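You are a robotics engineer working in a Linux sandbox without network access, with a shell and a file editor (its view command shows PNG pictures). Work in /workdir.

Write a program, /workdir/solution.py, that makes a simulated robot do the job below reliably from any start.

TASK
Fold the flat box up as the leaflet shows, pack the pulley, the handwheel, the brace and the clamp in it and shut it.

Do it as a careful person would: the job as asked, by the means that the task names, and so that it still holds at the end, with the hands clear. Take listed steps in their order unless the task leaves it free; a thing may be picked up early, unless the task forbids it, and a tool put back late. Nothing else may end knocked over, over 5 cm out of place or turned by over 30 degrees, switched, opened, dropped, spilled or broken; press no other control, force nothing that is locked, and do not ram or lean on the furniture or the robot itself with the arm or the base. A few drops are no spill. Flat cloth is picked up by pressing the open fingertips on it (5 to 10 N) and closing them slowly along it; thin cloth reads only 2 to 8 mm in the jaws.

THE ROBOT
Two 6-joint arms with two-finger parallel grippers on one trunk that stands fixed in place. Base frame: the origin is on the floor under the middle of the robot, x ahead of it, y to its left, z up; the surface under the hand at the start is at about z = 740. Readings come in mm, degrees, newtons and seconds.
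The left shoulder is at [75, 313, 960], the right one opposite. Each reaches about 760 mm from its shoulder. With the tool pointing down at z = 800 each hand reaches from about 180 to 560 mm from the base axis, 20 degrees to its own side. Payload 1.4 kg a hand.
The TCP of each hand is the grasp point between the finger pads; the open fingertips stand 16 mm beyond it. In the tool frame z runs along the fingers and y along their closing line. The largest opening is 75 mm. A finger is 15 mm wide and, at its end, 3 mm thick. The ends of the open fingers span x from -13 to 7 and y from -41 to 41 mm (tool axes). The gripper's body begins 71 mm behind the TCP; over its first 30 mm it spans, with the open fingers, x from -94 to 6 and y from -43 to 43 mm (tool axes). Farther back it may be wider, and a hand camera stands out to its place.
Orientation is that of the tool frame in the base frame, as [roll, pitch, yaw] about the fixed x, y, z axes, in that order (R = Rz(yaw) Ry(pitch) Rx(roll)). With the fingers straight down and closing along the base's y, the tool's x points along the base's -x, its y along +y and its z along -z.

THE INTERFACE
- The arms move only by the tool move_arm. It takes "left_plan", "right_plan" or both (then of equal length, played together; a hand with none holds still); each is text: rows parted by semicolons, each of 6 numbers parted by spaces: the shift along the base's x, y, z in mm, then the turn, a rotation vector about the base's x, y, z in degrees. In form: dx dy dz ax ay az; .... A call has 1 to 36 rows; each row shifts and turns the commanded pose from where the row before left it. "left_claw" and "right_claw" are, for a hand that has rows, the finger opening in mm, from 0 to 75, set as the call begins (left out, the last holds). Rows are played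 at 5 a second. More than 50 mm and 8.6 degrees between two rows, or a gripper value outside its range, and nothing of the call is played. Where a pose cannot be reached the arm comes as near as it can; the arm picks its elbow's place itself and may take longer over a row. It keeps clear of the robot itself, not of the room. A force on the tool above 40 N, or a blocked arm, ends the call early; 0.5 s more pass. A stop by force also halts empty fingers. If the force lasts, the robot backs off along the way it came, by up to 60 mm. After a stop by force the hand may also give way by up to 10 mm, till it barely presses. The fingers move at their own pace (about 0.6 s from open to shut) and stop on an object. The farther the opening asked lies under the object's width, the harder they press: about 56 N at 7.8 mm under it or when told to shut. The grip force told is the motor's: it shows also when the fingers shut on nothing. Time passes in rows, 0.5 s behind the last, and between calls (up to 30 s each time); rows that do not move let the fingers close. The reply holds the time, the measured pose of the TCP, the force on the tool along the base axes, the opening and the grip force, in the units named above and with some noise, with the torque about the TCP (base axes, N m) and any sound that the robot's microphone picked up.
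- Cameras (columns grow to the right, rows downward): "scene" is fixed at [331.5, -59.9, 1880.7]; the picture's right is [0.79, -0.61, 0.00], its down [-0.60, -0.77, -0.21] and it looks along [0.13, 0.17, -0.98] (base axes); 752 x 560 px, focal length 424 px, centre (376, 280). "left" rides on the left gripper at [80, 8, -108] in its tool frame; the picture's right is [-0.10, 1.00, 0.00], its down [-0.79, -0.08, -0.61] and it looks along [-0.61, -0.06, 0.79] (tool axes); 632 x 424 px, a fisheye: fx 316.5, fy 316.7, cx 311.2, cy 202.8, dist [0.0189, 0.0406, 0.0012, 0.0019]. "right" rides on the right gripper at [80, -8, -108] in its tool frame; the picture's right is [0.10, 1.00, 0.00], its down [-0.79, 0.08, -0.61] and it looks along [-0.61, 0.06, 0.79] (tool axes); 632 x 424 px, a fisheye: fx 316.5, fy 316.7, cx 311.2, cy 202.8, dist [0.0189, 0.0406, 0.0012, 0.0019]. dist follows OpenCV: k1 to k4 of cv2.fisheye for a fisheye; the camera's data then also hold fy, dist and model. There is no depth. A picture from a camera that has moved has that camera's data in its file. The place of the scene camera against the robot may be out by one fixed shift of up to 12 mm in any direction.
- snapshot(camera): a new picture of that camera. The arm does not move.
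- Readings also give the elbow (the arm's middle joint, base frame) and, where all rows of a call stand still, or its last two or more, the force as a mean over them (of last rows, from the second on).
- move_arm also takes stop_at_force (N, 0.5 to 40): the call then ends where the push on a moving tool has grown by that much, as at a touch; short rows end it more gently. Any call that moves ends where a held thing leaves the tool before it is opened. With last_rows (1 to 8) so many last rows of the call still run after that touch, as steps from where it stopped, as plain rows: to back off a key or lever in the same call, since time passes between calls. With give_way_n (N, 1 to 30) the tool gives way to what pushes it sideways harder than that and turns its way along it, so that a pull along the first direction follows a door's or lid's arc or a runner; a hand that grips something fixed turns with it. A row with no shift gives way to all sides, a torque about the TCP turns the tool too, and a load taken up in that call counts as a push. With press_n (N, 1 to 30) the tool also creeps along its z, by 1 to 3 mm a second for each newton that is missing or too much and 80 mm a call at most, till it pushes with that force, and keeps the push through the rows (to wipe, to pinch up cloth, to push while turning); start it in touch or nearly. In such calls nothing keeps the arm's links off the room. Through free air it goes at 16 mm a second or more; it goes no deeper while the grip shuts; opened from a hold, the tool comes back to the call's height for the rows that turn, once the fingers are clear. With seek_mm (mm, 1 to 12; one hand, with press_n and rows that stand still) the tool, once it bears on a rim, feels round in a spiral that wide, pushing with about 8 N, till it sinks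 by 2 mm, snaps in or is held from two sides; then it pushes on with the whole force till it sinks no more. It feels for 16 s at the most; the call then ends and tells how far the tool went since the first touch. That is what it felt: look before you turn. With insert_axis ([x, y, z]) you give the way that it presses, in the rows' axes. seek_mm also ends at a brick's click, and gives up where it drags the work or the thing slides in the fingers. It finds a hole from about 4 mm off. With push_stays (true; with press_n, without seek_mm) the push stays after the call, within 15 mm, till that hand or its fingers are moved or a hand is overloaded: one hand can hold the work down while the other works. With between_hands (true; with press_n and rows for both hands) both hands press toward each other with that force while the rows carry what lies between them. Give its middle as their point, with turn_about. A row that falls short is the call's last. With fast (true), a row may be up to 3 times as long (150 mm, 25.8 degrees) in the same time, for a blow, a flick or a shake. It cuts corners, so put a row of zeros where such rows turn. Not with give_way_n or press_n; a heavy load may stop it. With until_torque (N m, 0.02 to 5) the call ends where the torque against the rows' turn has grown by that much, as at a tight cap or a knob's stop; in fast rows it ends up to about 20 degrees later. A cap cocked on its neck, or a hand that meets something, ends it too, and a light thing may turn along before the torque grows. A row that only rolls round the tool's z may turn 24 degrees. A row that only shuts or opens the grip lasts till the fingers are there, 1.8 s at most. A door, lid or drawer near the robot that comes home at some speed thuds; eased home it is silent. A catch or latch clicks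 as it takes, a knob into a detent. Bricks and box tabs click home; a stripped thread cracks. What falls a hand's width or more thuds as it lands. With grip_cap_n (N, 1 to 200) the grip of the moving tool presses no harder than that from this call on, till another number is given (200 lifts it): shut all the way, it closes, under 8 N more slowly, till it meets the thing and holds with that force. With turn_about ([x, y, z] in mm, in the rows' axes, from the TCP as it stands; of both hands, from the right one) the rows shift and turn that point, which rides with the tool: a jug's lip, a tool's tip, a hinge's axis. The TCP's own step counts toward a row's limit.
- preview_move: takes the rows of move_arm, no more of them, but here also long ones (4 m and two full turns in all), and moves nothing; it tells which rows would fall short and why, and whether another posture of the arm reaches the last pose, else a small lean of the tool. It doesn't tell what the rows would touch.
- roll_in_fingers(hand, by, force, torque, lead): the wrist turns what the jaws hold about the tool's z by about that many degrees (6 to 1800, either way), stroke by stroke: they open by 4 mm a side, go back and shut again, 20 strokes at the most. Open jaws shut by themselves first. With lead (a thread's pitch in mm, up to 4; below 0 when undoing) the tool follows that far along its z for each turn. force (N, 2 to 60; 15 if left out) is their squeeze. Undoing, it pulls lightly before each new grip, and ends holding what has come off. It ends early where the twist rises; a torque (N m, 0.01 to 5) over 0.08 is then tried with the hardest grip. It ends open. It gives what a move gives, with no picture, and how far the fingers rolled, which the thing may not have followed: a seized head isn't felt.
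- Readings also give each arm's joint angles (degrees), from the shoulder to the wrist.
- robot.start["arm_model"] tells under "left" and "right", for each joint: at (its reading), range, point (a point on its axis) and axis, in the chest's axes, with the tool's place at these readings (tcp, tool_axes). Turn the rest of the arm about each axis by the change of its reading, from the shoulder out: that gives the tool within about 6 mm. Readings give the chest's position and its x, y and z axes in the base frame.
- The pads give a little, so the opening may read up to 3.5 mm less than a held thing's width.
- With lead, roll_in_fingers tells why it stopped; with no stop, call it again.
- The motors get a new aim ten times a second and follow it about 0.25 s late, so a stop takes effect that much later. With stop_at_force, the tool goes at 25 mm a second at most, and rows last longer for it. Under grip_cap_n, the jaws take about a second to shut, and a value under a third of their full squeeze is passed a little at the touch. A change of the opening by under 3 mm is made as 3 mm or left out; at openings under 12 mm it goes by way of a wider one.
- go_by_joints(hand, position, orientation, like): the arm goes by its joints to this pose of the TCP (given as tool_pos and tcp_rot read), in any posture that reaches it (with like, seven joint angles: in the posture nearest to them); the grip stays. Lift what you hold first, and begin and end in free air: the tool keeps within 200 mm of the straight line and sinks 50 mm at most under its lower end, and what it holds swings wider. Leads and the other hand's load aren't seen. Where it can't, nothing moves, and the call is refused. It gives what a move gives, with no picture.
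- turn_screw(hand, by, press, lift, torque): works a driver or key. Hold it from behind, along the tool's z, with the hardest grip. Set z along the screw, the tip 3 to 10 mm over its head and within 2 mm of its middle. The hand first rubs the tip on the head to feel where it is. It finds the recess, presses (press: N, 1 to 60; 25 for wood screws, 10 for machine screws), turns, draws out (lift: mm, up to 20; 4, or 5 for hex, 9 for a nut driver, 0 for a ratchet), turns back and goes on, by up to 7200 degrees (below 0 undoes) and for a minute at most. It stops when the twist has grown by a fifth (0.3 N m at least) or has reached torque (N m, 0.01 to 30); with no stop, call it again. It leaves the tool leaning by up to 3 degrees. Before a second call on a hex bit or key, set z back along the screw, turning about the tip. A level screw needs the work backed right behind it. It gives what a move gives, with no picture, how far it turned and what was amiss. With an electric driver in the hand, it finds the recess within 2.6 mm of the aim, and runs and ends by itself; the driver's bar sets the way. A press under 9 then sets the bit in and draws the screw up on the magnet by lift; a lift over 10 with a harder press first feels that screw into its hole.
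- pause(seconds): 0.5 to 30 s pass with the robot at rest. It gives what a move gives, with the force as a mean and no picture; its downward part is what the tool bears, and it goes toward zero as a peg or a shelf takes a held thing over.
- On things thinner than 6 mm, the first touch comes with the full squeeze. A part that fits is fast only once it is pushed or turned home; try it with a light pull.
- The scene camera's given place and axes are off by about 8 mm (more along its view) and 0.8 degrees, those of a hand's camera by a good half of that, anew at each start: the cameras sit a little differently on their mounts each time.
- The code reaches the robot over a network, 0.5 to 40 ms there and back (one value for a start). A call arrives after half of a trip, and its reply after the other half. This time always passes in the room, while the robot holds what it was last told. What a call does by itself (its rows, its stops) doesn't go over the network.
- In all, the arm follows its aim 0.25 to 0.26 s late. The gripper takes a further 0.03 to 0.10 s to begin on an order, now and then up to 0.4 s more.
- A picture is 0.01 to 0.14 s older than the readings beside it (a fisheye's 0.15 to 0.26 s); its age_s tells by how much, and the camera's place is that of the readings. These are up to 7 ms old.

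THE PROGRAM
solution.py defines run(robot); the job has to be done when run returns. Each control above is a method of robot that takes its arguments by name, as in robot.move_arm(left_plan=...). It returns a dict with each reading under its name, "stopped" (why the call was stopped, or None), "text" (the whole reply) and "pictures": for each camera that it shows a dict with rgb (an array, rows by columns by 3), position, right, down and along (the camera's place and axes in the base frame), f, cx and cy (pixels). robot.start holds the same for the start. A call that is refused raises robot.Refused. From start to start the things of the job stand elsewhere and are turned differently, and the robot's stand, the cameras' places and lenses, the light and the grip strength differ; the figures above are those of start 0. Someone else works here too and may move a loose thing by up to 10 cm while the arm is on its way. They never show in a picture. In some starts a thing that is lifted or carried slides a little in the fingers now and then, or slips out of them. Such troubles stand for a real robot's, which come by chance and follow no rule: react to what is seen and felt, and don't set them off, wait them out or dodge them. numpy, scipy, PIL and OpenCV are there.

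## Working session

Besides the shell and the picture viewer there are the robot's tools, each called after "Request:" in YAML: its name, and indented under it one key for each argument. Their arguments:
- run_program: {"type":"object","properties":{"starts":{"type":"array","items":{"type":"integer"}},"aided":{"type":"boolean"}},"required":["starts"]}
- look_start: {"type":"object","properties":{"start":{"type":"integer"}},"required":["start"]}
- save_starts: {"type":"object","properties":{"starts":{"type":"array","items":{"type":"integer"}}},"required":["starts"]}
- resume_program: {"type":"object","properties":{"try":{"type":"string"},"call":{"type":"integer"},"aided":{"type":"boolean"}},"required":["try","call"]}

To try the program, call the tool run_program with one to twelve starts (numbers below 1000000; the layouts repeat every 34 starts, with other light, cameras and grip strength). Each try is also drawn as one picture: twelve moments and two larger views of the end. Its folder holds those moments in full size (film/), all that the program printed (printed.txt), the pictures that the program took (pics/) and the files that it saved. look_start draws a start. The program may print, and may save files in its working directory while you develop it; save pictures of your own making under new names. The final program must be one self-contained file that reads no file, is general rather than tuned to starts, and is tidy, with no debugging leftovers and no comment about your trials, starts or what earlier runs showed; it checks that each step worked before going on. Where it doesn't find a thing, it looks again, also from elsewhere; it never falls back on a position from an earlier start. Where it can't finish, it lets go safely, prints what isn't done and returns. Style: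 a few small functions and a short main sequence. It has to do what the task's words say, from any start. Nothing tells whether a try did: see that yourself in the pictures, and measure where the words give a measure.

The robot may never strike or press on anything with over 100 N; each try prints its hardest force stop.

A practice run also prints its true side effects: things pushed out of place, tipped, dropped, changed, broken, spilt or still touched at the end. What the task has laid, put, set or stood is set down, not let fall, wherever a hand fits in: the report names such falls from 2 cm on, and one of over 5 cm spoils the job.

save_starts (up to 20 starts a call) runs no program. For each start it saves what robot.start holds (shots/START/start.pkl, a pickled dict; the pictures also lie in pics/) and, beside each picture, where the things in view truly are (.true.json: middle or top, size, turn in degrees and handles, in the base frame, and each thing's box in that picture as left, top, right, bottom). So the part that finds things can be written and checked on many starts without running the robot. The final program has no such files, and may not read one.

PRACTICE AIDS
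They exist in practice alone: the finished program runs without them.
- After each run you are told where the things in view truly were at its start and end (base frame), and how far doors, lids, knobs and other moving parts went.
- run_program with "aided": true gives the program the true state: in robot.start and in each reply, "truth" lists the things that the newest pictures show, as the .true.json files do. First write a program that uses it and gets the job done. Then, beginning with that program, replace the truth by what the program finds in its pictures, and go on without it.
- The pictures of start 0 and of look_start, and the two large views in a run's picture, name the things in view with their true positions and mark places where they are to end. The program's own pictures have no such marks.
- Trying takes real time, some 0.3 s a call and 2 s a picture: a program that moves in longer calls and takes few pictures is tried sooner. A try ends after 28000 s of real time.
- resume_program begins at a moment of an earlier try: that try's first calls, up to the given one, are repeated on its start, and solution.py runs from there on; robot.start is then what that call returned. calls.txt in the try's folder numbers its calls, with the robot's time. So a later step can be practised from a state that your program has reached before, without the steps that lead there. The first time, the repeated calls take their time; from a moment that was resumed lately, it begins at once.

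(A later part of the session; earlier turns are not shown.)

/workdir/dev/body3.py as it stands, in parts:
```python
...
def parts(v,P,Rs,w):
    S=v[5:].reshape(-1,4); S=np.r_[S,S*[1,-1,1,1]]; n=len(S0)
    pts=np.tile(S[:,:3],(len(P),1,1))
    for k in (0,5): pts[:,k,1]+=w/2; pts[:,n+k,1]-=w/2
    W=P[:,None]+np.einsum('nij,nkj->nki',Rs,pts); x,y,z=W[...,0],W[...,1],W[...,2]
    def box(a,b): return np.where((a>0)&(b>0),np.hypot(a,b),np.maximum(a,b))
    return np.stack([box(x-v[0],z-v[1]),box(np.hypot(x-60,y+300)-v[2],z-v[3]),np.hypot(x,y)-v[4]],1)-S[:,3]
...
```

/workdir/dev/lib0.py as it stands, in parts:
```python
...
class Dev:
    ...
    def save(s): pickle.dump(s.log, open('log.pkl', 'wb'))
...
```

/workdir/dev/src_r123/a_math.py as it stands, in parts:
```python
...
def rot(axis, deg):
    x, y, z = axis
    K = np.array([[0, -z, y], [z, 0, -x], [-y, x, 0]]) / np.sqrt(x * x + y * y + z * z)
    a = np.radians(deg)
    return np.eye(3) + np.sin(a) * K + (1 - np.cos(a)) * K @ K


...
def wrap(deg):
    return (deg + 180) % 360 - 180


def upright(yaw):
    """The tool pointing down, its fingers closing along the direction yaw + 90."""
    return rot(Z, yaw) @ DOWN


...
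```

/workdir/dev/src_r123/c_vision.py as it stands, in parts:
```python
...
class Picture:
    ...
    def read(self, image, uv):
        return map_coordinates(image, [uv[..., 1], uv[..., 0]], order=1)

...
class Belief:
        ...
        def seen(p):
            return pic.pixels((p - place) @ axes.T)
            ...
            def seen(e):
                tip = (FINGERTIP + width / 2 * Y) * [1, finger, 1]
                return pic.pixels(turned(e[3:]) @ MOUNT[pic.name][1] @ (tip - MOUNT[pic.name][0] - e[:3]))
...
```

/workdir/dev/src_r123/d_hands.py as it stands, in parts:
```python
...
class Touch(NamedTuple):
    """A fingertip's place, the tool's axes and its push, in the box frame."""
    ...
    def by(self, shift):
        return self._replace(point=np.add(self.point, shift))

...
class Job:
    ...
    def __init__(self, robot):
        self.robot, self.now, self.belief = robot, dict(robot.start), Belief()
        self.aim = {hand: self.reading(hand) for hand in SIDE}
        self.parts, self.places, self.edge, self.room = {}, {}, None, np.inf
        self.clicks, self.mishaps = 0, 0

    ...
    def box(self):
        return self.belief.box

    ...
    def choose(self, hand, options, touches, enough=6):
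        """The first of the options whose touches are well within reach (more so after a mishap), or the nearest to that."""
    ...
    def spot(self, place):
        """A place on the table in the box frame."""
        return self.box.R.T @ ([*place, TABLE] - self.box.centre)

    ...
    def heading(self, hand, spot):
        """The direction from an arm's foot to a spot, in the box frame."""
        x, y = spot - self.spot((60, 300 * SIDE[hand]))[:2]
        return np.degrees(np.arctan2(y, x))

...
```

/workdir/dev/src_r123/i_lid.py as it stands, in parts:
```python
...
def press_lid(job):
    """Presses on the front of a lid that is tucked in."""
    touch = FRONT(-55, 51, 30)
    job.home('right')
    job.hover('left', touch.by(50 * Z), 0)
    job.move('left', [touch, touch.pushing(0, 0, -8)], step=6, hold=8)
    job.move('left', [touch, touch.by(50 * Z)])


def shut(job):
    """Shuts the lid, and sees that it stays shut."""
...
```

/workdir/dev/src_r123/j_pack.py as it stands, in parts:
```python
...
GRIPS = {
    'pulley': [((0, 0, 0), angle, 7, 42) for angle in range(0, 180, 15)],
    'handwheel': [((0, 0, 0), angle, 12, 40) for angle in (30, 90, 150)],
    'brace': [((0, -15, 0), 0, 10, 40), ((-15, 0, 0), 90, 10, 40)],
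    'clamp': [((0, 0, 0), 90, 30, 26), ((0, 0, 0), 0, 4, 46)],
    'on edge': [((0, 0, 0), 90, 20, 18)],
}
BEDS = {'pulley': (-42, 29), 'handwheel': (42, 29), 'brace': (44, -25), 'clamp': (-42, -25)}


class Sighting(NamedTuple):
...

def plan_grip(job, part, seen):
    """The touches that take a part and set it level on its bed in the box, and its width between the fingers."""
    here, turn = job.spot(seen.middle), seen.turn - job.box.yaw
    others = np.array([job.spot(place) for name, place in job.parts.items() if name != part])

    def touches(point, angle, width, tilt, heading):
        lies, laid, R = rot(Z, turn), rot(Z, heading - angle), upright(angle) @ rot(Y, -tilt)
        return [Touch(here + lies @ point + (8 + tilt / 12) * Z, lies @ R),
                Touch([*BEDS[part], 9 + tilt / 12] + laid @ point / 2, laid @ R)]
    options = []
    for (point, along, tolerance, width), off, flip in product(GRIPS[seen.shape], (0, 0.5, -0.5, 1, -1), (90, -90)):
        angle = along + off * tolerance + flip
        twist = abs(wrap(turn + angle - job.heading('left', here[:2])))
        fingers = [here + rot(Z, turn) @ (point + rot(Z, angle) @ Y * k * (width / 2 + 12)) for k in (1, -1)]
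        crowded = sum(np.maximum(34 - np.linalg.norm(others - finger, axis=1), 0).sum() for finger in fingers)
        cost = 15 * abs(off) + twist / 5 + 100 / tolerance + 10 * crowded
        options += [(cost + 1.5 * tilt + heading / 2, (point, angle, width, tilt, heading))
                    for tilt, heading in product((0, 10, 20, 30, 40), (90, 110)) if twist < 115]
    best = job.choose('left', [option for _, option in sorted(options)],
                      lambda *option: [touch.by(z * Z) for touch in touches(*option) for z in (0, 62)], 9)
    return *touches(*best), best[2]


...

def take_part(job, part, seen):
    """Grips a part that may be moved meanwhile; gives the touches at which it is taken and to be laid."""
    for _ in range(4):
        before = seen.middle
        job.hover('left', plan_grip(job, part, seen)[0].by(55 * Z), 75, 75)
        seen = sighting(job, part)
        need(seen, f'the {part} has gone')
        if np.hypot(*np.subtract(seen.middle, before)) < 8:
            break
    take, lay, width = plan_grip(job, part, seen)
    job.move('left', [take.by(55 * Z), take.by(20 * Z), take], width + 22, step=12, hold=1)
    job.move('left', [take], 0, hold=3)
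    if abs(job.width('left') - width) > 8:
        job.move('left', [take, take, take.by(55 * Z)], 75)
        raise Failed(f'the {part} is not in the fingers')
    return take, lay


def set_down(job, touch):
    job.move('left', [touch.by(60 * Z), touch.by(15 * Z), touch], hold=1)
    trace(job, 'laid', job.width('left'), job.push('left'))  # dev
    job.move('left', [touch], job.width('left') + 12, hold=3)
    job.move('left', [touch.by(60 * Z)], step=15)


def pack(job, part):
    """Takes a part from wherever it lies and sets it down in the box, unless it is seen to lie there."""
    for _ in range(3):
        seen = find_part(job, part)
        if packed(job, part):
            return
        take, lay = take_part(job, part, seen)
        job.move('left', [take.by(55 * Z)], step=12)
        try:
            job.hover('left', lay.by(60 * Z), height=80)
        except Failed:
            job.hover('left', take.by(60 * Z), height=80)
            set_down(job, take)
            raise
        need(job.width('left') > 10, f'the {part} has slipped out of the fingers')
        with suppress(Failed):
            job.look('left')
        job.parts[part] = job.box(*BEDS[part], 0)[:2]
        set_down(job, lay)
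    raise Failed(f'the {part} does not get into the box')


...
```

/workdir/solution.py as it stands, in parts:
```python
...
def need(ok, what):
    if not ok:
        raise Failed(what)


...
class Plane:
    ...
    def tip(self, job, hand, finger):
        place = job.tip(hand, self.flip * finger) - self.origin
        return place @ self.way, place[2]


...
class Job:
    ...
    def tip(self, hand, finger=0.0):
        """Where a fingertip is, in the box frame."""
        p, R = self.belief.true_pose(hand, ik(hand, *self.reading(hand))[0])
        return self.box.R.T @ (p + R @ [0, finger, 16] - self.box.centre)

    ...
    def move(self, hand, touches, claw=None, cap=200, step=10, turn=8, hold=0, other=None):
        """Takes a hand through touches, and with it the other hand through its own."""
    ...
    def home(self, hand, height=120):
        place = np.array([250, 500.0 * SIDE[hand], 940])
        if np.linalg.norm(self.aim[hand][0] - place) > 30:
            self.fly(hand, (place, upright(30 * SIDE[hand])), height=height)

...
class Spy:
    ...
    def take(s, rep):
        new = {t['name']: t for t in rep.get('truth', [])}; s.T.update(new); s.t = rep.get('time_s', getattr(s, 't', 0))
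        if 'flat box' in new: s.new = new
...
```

```bash
cd /workdir && for s in 1367 1370; do grep -B14 -A3 "MISHAP fold side" runs/125_start$s/moves.txt | cut -c1-220; echo; done; grep -h -B3 "left the tool" runs/124_*/moves.txt | cut -c1-160 | head -30
```

```text
110 fold_side r [121  41  29] F [ 0  0 -2] w 74.8 g 0   
112 look right 0.99/0.5 [ 413.2 -201.9  181.8] err [ 6.   0.1 -0.1] 
113 feel r [120  49  10] F [-2  1 -2] w 74.8 g 0   
114 feel r [119  48   9] F [ -2  -1 -10] w 74.5 g 0   
114 level 2.0
115 fold_side r [119  48  22] F [ 1 -2  2] w 74.8 g 0   
116 bite r [117  49   3] F [  3   0 -26] w 74.5 g 0   
117 bite r [116  49   3] F [ -2   0 -22] w 59.1 g 8   
118 bite r [114  49   7] F [ -6   0 -13] w 56.7 g 11   {'near side': 7}
119 bite r [113  49   9] F [ -4   0 -22] w 55.9 g 16   {'near side': 15}
120 bite r [113  49  12] F [-10   0 -18] w 55.4 g 13   {'near side': 20}
121 bite r [111  49  14] F [-11   1 -16] w 54.8 g 10   {'near side': 28}
122 let_go r [128  49  21] F [ 3 -1  2] w 74.8 g 0   {'near side': 7}
123 bite r [111  48   6] F [0 0 0] w 74.8 g 0 stopped in row 8 (right hand): the force on the tool passed its limit   
123 MISHAP fold side near side a hand has met something  [ 407.6 -203.8 -178.3]
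124 withdraw r [113  64  71] F [2 1 2] w 74.8 g 0   
125 withdraw l [-35 -97  51] F [-1  0  1] w 75.1 g 0   
126 withdraw l [ 141 -723  171] F [2 5 0] w 75.1 g 0   

103 look right 0.94/0.5 [ 401.2 -210.2 -184.4] err [-0.8  0.8  0.4] 
104 feel r [119  46   9] F [-2  1 -4] w 74.9 g 0   
105 feel r [119  46   8] F [  0   1 -12] w 74.9 g 0   
105 level 1.9
106 fold_side r [119  44  20] F [ 3 -1  2] w 74.9 g 0   
107 bite r [118  46   2] F [  3  -1 -26] w 74.6 g 0   
108 bite r [120  46   3] F [ -3   0 -26] w 59.8 g 7   
109 bite r [116  46   7] F [ -9   0 -12] w 54.6 g 9   {'near side': 7}
110 bite r [115  46   9] F [ -9   1 -24] w 54.1 g 14   {'near side': 14}
111 bite r [114  46  11] F [ -9   0 -22] w 53.6 g 11   {'near side': 19}
112 bite r [113  46  13] F [ -8   1 -20] w 52.3 g 10   {'near side': 26}
113 let_go r [131  45  20] F [1 0 1] w 74.9 g 0   {'near side': 7}
114 bite r [118  47   3] F [  4   0 -28] w 74.6 g 0   
115 bite r [117  46   5] F [ 2  0 -5] w 59.8 g 0 stopped in row 9 (right hand): the force on the tool passed its limit   
115 MISHAP fold side near side a hand has met something  [ 402.2 -211.4  174.9]
116 withdraw r [122  60  71] F [0 0 2] w 74.6 g 0   
117 withdraw l [ -35 -101   52] F [ 6 -4  1] w 74.4 g 0   
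118 withdraw l [ 221 -696  179] F [-3 -4  2] w 74.4 g 0   

281 roll  [394.8 -86.  179.4]
282 roll_front l [  0 -72  29] F [-3  0 -7] w 33.0 g 2   {'rim': 97, 'inner': 31}
282 roll  [394.4 -84.6 179.7]
283 roll_front l [  2 -72  25] F [ 0  2 -1] w 20.6 g 3 stopped in row 3 (left hand): the held thing left the tool; the comman  {'inner': 58}
--
260 roll  [ 361.8 -174.   180. ]
261 roll_front l [ -3 -73  36] F [-1  1 -6] w 42.8 g 2   {'front': 86, 'rim': 93, 'far side': 90, 'near front ear': 89, 'far front ear': 89}
261 roll  [ 361.8 -174.   180. ]
262 roll_front l [ -3 -67  33] F [-1  1 -3] w 33.0 g 3 stopped in row 1 (left hand): the held thing left the tool; the comman  {'front': 88, 'rim': 96, 'inner':
--
283 roll  [367.4 -82.  178.9]
284 roll_front l [ -3 -75  27] F [ 0  0 -5] w 33.3 g 1   {'front': 88, 'rim': 97, 'inner': 39, 'near front ear': 90, 'far front ear': 90}
284 roll  [367.2 -81.8 179.2]
285 roll_front l [ -2 -73  25] F [-1  1 -3] w 20.7 g 4 stopped in row 3 (left hand): the held thing left the tool; the comman  {'inner': 58}
--
260 roll  [397.6 -81.2 179.1]
261 roll_front l [ -2 -73  26] F [ 2 -3 -6] w 33.1 g 2   {'front': 88, 'rim': 96, 'inner': 38}
261 roll  [397.6 -80.  179.5]
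262 roll_front l [  0 -74  25] F [ 0  0 -2] w 20.5 g 4 stopped in row 3 (left hand): the held thing left the tool; the comman  {'inner': 58}
```

```bash
cd /workdir && sed -n '/SLIP brace/,$p' runs/125_start1365/moves.txt | head -24 | cut -c1-170; sed -n '/SLIP brace/,$p' runs/125_start1368/moves.txt | grep -E "brace|take_part" | head -24 | cut -c1-170; ls runs/125_start1365/pics | grep png | tail -32 | head -14 | tr '\n' ' '; ls runs/125_start1368/pics | grep png | tail -26 | tr '\n' ' '
```

```text
SLIP brace 18 22 [337.  -6. 827.]
451 pack l [ 45 -32  68] F [-2  2  0] w 0.0 g 44   
451 MISHAP pack brace the brace has slipped out of the fingers  [350.8 -75.  179.4]
452 withdraw l [ 44 -31 137] F [ 1 -1  1] w 20.0 g 0   
453 withdraw l [ 115 -581  186] F [-1  0 -1] w 20.0 g 0   
454 search scene 1.05
454 look scene 0.87/0.5 [360.2 -77.1 179.5] err [ 9.2 -2.1  0.5] 
455 look_near l [  88 -382  130] F [2 0 0] w 74.9 g 0   
457 brace 0.0 brace [315. 261.] 357 [318.0, -22.0, 763.0]
458 lookouts l [ 114 -583  184] F [-1 -1  0] w 74.9 g 0   
460 look_near l [  98 -129  131] F [-2  1  0] w 74.9 g 0   
462 brace 0.12 brace [324. -14.] 0 [318.0, -22.0, 763.0]
463 lookouts l [  66 -293  245] F [ 2 -1 -1] w 74.9 g 0   
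466 lookouts l [ 139 -186  243] F [-1  0  0] w 74.9 g 0   
469 lookouts l [  60 -432  244] F [-1 -1  0] w 74.9 g 0   
471 MISHAP pack brace the brace is not to be seen  [351. -75. 179.]
472 withdraw l [ 115 -582  186] F [ 0  0 -1] w 74.9 g 0   
473 search scene 1.05
473 look scene 0.90/0.5 [360.1 -77.1 179.5] err [ 9.1 -2.1  0.5] 
474 look_near l [  89 -382  130] F [ 2 -1  1] w 74.9 g 0   
476 brace 0.0 brace [315. 261.] 357 [318.0, -22.0, 763.0]
477 lookouts l [ 114 -582  186] F [-1 -1  0] w 74.9 g 0   
479 look_near l [  97 -129  131] F [ 0  0 -1] w 74.9 g 0   
481 brace 0.12 brace [337. -20.] 0 [318.0, -22.0, 763.0]
SLIP brace 5 13 [433. -77. 826.]
475 MISHAP pack brace the brace has slipped out of the fingers  [ 357.6 -162.8 -179.7]
481 brace 0.4 brace [455. -54.] 3 [458.0, -61.0, 760.0]
482 take_part l [ -88 -108   65] F [-3  4  0] w 75.0 g 0   
484 brace 0.55 brace [481. -64.] 45 [458.0, -61.0, 760.0]
485 take_part l [-137  -90   64] F [ 1 -2  2] w 75.0 g 0   
487 brace 0.56 brace [467. -79.] 177 [458.0, -61.0, 760.0]
488 take_part l [-116  -98   68] F [-4  3  0] w 75.0 g 0   
490 brace 0.79 brace [457. -74.] 159 [458.0, -61.0, 760.0]
491 take_part l [-118  -83   67] F [-1  1  0] w 75.0 g 0   
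493 brace 0.57 brace [473. -67.] 24 [458.0, -61.0, 760.0]
494 take_part l [-130  -74   18] F [-2  0 -4] w 61.9 g 0   {'back': 34}
495 take_part l [-129  -78   15] F [ 2 -3 -6] w 2.1 g 57   {'back': 32, 'far side': 92, 'near back ear': 90}
496 take_part l [-124  -83   61] F [-3  2  1] w 75.0 g 0   
496 MISHAP pack brace the brace is not in the fingers  [ 412.4 -166.  -155.6]
512 brace 0.62 brace [448. -40.] 192 [444.0, -31.0, 760.0]
513 take_part l [ -88 -139   66] F [ 6 -5  1] w 74.5 g 0   
515 brace 0.77 brace [445. -41.] 174 [444.0, -31.0, 760.0]
516 take_part l [ -90 -139   10] F [ 4 -4 -5] w 61.5 g 0   
517 take_part l [ -94 -137   12] F [-3  3 -4] w 6.9 g 57   
518 take_part l [ -88 -139   62] F [ 4 -3  0] w 75.0 g 0   
518 MISHAP pack brace the brace is not in the fingers  [ 359.7 -163.   179.9]
524 brace 0.67 brace [444. -49.] 198 [437.0, -40.0, 760.0]
525 take_part l [ -82 -128   64] F [-3  3  0] w 75.0 g 0   
491_left.png 497_left.png 500_left.png 503_left.png 512_scene.png 515_left.png 517_scene.png 520_left.png 523_left.png 526_left.png 529_left.png 531_scene.png 534_left.png 536_scene.png 502_left.png 505_left.png 515_scene.png 518_left.png 520_scene.png 523_left.png 526_left.png 529_left.png 538_scene.png 541_left.png 544_left.png 547_left.png 550_left.png 553_left.png 559_scene.png 562_left.png 569_left.png 572_left.png 575_left.png 581_scene.png 584_left.png 587_left.png 590_left.png 596_scene.png 599_left.png 602_left.png 
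```

```bash
cd /workdir && python3 - <<'EOF'
from PIL import Image
fs=['runs/125_start1365/pics/515_left.png','runs/125_start1365/pics/520_left.png','runs/125_start1368/pics/541_left.png','runs/125_start1368/pics/550_left.png','runs/125_start1368/pics/572_left.png','runs/125_start1368/pics/602_left.png']
W=Image.new('RGB',(632*2,330*3))
for i,f in enumerate(fs): W.paste(Image.open(f).crop((0,0,632,330)),((i%2)*632,(i//2)*330))
W.save('dev/m.png')
EOF
```

```text
(no output)
```

View /workdir/dev/m.png

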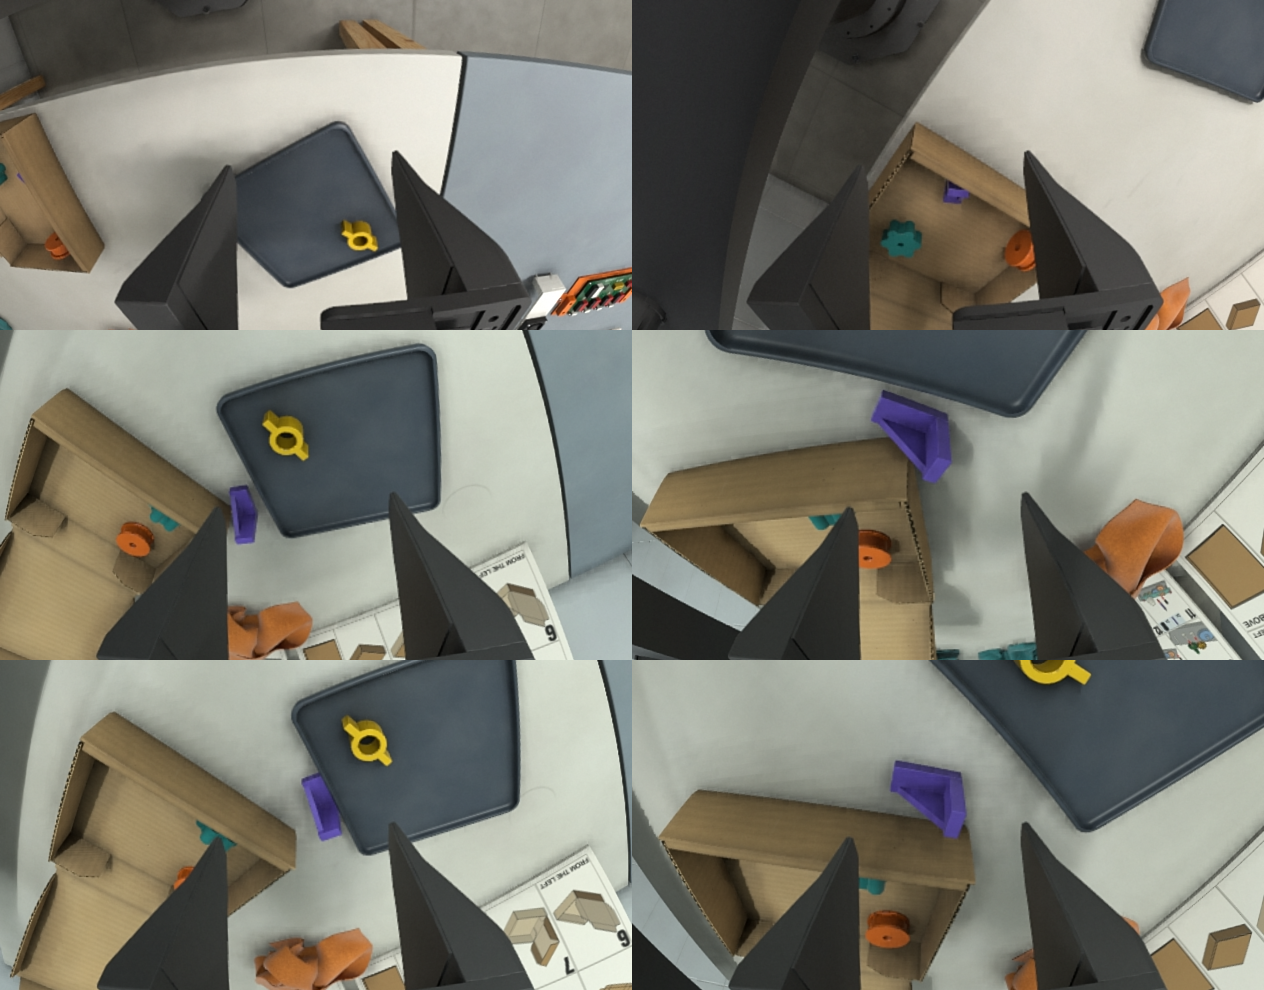

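```bash
cd /workdir && for d in runs/12[2-5]_*; do grep gape $d/log.txt | tail -1 | awk '{printf "%.1f/%.0f\n",$3,$4}'; done | sort | uniq -c
python3 - <<'EOF'
import re
p='src/j_pack.py'; s=open(p).read()
old=s[s.index("def plan_grip"):s.index("def take_part")]
new='''def outside_walls(points):
    """How far points of the box frame are outside its walls (below 0: inside)."""
    beyond = np.abs(points[..., :2]) - [96.5, 81]
    return np.linalg.norm(np.maximum(beyond, 0), axis=-1) + np.minimum(beyond.max(-1), 0)


def hindrance(touch, width, others):
    """How much too near the open fingers at a touch come to other parts and to the box's walls."""
    fingers = touch.point + np.r_[FINGER, FINGER * [1, -1, 1]] @ touch.R.T
    fingers += np.repeat([1, -1], len(FINGER))[:, None] * touch.R[:, 1] * (width / 2 + 11)
    to_parts = np.linalg.norm(others[:, None, :2] - fingers[::len(FINGER), :2], axis=2)
    to_walls = outside_walls(fingers) * np.sign(outside_walls(touch.point))
    return np.maximum(34 - to_parts, 0).sum() + np.maximum(8 - to_walls, 0).max()


def plan_grip(job, part, seen):
    """The touches that take a part and set it level on its bed in the box, and its width between the fingers."""
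    here, turn = job.spot(seen.middle), seen.turn - job.box.yaw
    others = np.array([job.spot(place) for name, place in job.parts.items() if name != part])

    def touches(point, angle, width, tilt, heading):
        lies, laid, R = rot(Z, turn), rot(Z, heading - angle), upright(angle) @ rot(Y, -tilt)
        return [Touch(here + lies @ point + (8 + tilt / 12) * Z, lies @ R),
                Touch([*BEDS[part], 9 + tilt / 12] + laid @ point / 2, laid @ R)]
    options = []
    for (point, along, tolerance, width), off, flip in product(GRIPS[seen.shape], (0, 0.5, -0.5, 1, -1), (90, -90)):
        angle = along + off * tolerance + flip
        twist = abs(wrap(turn + angle - job.heading('left', here[:2])))
        for tilt in (0, 10, 20, 30, 40) if twist < 115 else ():
            hindered = hindrance(touches(point, angle, width, tilt, 90)[0], width, others)
            cost = 15 * abs(off) + twist / 5 + 100 / tolerance + 10 * hindered + 1.5 * tilt
            options += [(cost + heading / 2, (point, angle, width, tilt, heading)) for heading in (90, 110)]
    best = job.choose('left', [option for _, option in sorted(options)],
                      lambda *option: [touch.by(z * Z) for touch in touches(*option) for z in (0, 62)], 9)
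    return *touches(*best), best[2]


def packed(job, part):
    """Whether a part was set down in the box, clear of where wings and flap go; if it can't be taken, inside will do."""
    inside = -outside_walls(job.spot(job.parts[part]))
    return part in job.laid and inside > 30 or job.mishaps > 2 and inside > 15


'''
s=s.replace(old,new)
s=s.replace("'clamp': (-42, -25)}\n","'clamp': (-42, -25)}\nFINGER = np.array([(0, 1, 0), (7, 2, 0), (-13, 2, 0), (7, 9, -42), (-47, 9, -42)])  # its outer side, from its tip\n")
s=s.replace("""        set_down(job, lay)
""","""        set_down(job, lay)
        job.laid.add(part)
""")
s=s.replace("""        take, lay = take_part(job, part, seen)
""","""        take, lay = take_part(job, part, seen)
        job.laid.discard(part)
""")
open(p,'w').write(s)
p='src/d_hands.py'; s=open(p).read()
s=s.replace("self.parts, self.places, self.edge, self.room = {}, {}, None, np.inf","self.parts, self.laid, self.places, self.edge, self.room = {}, set(), {}, None, np.inf")
open(p,'w').write(s)
EOF
grep -n "width / 2\|finger" dev/fing.py | head -5
```

```text
      1 -0.1/182
      1 -1.3/182
      2 1.3/182
      2 1.4/182
      1 1.5/182
      2 1.6/182
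      3 1.7/182
      6 1.8/182
      7 1.9/182
      3 2.0/182
      1 2.1/182
      1 2.2/182
      2 2.3/182
      2 2.4/182
      4 2.5/182
      1 2.9/182
      2 3.3/176
```

```bash
cd /workdir && for d in runs/125_start1361 runs/125_start1370 runs/125_start1360 runs/125_start1362 runs/124_start138*; do echo $d $(grep press_lid $d/moves.txt | sed -n 2p | cut -c1-120) '|' $(grep -B1 " home " $d/moves.txt | grep tuck_in | tail -1| cut -c1-90); done; for d in runs/12[2-5]_*; do grep press_lid $d/moves.txt | sed -n 2p | python3 -c "
import sys,re
for l in sys.stdin:
    v=re.findall(r'-?\d+',l); print(v[3],v[6],end=' ; ')"; done
```

```text
runs/125_start1361 505 press_lid l [ -2 -56 101] F [ 0 0 -1] w 0.0 g 38 | 496 tuck_in l [ 1 -67 61] F [ -1 3 -22] w 45.5 g 0 {'lid': 89}
runs/125_start1370 565 press_lid l [ 1 -55 100] F [ 3 -2 0] w 0.0 g 40 | 556 tuck_in l [ 2 -68 62] F [ 0 3 -20] w 46.0 g 0 {'lid': 88, 'far wing': 89}
runs/125_start1360 546 press_lid l [ 0 -55 100] F [-1 -1 -1] w 0.0 g 38 | 537 tuck_in l [ -2 -69 50] F [-4 5 -8] w 46.0 g 0 {'back': 89, 'lid': 94, 'flap': 86,
runs/125_start1362 530 press_lid l [ -2 -55 103] F [-1 0 -1] w 0.0 g 35 | 521 tuck_in l [ -1 -68 50] F [ 2 -1 -6] w 45.9 g 0 {'back': 89, 'lid': 94, 'flap': 86,
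runs/124_start1383 521 press_lid l [ 1 -56 103] F [-2 1 0] w 0.0 g 24 | 512 tuck_in l [ -3 -70 51] F [-3 3 -3] w 45.9 g 0 {'back': 89, 'lid': 93, 'flap': 86,
runs/124_start1384 498 press_lid l [ -2 -55 102] F [-1 0 -2] w 0.0 g 33 | 489 tuck_in l [ -2 -68 50] F [ 4 -2 -7] w 46.0 g 0 {'lid': 93, 'flap': 87, 'near back e
runs/124_start1385 486 press_lid l [ 0 -54 103] F [ 0 0 -1] w 0.0 g 41 | 477 tuck_in l [ 0 -68 50] F [-3 2 -8] w 46.1 g 0 {'back': 89, 'lid': 94, 'flap': 86,
runs/124_start1386 519 press_lid l [ -1 -57 101] F [-2 1 0] w 0.0 g 43 | 510 tuck_in l [ -1 -71 50] F [-3 2 -6] w 45.8 g 0 {'back': 89, 'lid': 93, 'flap': 87,
runs/124_start1389 586 press_lid l [ -2 -54 103] F [ 0 0 -1] w 0.0 g 39 | 577 tuck_in l [ -1 -68 50] F [-2 3 -5] w 45.9 g 0 {'back': 89, 'lid': 94, 'flap': 86,
99 0 ; 103 -1 ; 100 -2 ; 103 -1 ; 101 -1 ; 102 -1 ; 102 -1 ; 102 -1 ; 100 -1 ; 98 0 ; 101 0 ; 103 -1 ; 102 -1 ; 102 0 ; 101 -2 ; 101 -1 ; 103 -1 ; 103 0 ; 101 0 ; 101 -1 ; 102 -1 ; 102 -1 ; 101 0 ; 103 0 ; 102 -2 ; 103 -1 ; 101 0 ; 103 -1 ; 102 -1 ; 100 -2 ; 100 -1 ; 101 -1 ; 103 -1 ; 102 -1 ; 103 -1 ; 100 0 ; 99 -1 ; 
```

```bash
cd /workdir && for d in runs/125_start1361 runs/125_start1370 runs/12[2-4]_*; do grep press_lid $d/moves.txt | grep -v -E " (9[0-9]|10[0-9]|1[0-9][0-9])\] F" | head -1 | python3 -c "
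import sys,re
for l in sys.stdin:
    v=re.findall(r'-?\d+',l); print(v[3],v[6],end=' ; ')"; done; echo; grep press_lid runs/125_start1361/moves.txt
```

```text
58 -18 ; 59 -20 ; 45 -8 ; 46 -6 ; 45 -7 ; 46 -5 ; 45 -7 ; 45 -6 ; 47 -5 ; 45 -6 ; 45 -6 ; 45 -7 ; 45 -7 ; 45 -6 ; 46 -4 ; 45 -6 ; 46 -5 ; 45 -7 ; 45 -5 ; 45 -7 ; 45 -4 ; 45 -5 ; 45 -6 ; 46 -5 ; 45 -5 ; 45 -5 ; 45 -7 ; 47 -5 ; 45 -6 ; 46 -5 ; 46 -5 ; 45 -6 ; 
504 press_lid r [114 348 183] F [-3  2  0] w 74.9 g 0   
505 press_lid l [ -2 -56 101] F [ 0  0 -1] w 0.0 g 38   
506 press_lid l [  0 -52  58] F [ -1   5 -18] w 0.0 g 37   
507 press_lid l [  0 -55  98] F [0 0 2] w 0.0 g 37   
```

```bash
cd /workdir && python3 - <<'EOF'
p='src/i_lid.py'; s=open(p).read()
s=s.replace('''"""Presses on the front of a lid that is tucked in."""''','''"""Presses on the front of a lid that is tucked in, and feels whether it goes home."""''')
s=s.replace("""step=6, hold=8)
    job.move('left', [touch, touch.by(50 * Z)])
""","""step=6, hold=8)
    height = job.tip('left')[2]
    job.move('left', [touch, touch.by(50 * Z)])
    need(height < 53, 'the lid does not go home')
""")
open(p,'w').write(s)
EOF
sh dev/mk.sh dev/slip.py && python3 - <<'EOF'
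import pickle, time, os
os.makedirs('/tmp/t',exist_ok=True); os.chdir('/tmp/t')
g={}; exec(open('/workdir/solution.py').read(),g)
import sys; sys.modules['__main__'].__dict__.update({k:v for k,v in g.items() if not k.startswith('__')})
class R:
    start={}; Refused=Exception
job=g['begin'](R(),'124_start1383','press rim'); job.laid=set()
for part in g['PARTS']:
    for mid in (job.parts[part], job.box(-55,-50,0)[:2], job.box(0,-110,0)[:2]):
        t=time.time(); take,lay,w=g['plan_grip'](job,part,g['Sighting'](1,part,tuple(mid),33))
        print(part, take.point.round(), 'closing', take.R[:,1].round(2), 'tilt', round(float(np.degrees(np.arccos(-take.R[2,2])))), w, '%.2fs'%(time.time()-t))
EOF
```

```text
pulley [  16. -279.   10.] closing [-0.5 -0.9  0. ] tilt 20 42 0.47s
pulley [-55. -50.  10.] closing [-1.  0.  0.] tilt 20 42 0.13s
pulley [   0. -110.   10.] closing [-1.  -0.1  0. ] tilt 30 42 0.06s
handwheel [ -60. -296.    9.] closing [-0.5 -0.9  0. ] tilt 10 40 0.04s
handwheel [-55. -50.   9.] closing [-1.   0.1  0. ] tilt 10 40 0.04s
handwheel [   0. -110.   10.] closing [-1.  -0.1  0. ] tilt 30 40 0.02s
brace [  49. -339.    8.] closing [ 0.5 -0.8  0. ] tilt 0 40 0.01s
brace [-42. -42.   8.] closing [-0.7  0.7  0. ] tilt 0 40 0.02s
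brace [ -8. -97.  11.] closing [-0.9 -0.4  0. ] tilt 40 40 0.03s
clamp [ -43. -372.    9.] closing [ 0.5 -0.8  0. ] tilt 10 26 0.06s
clamp [-55. -50.   9.] closing [-0.9  0.5  0. ] tilt 10 26 0.04s
clamp [   0. -110.   11.] closing [-0.9  0.5  0. ] tilt 40 26 0.03s
```

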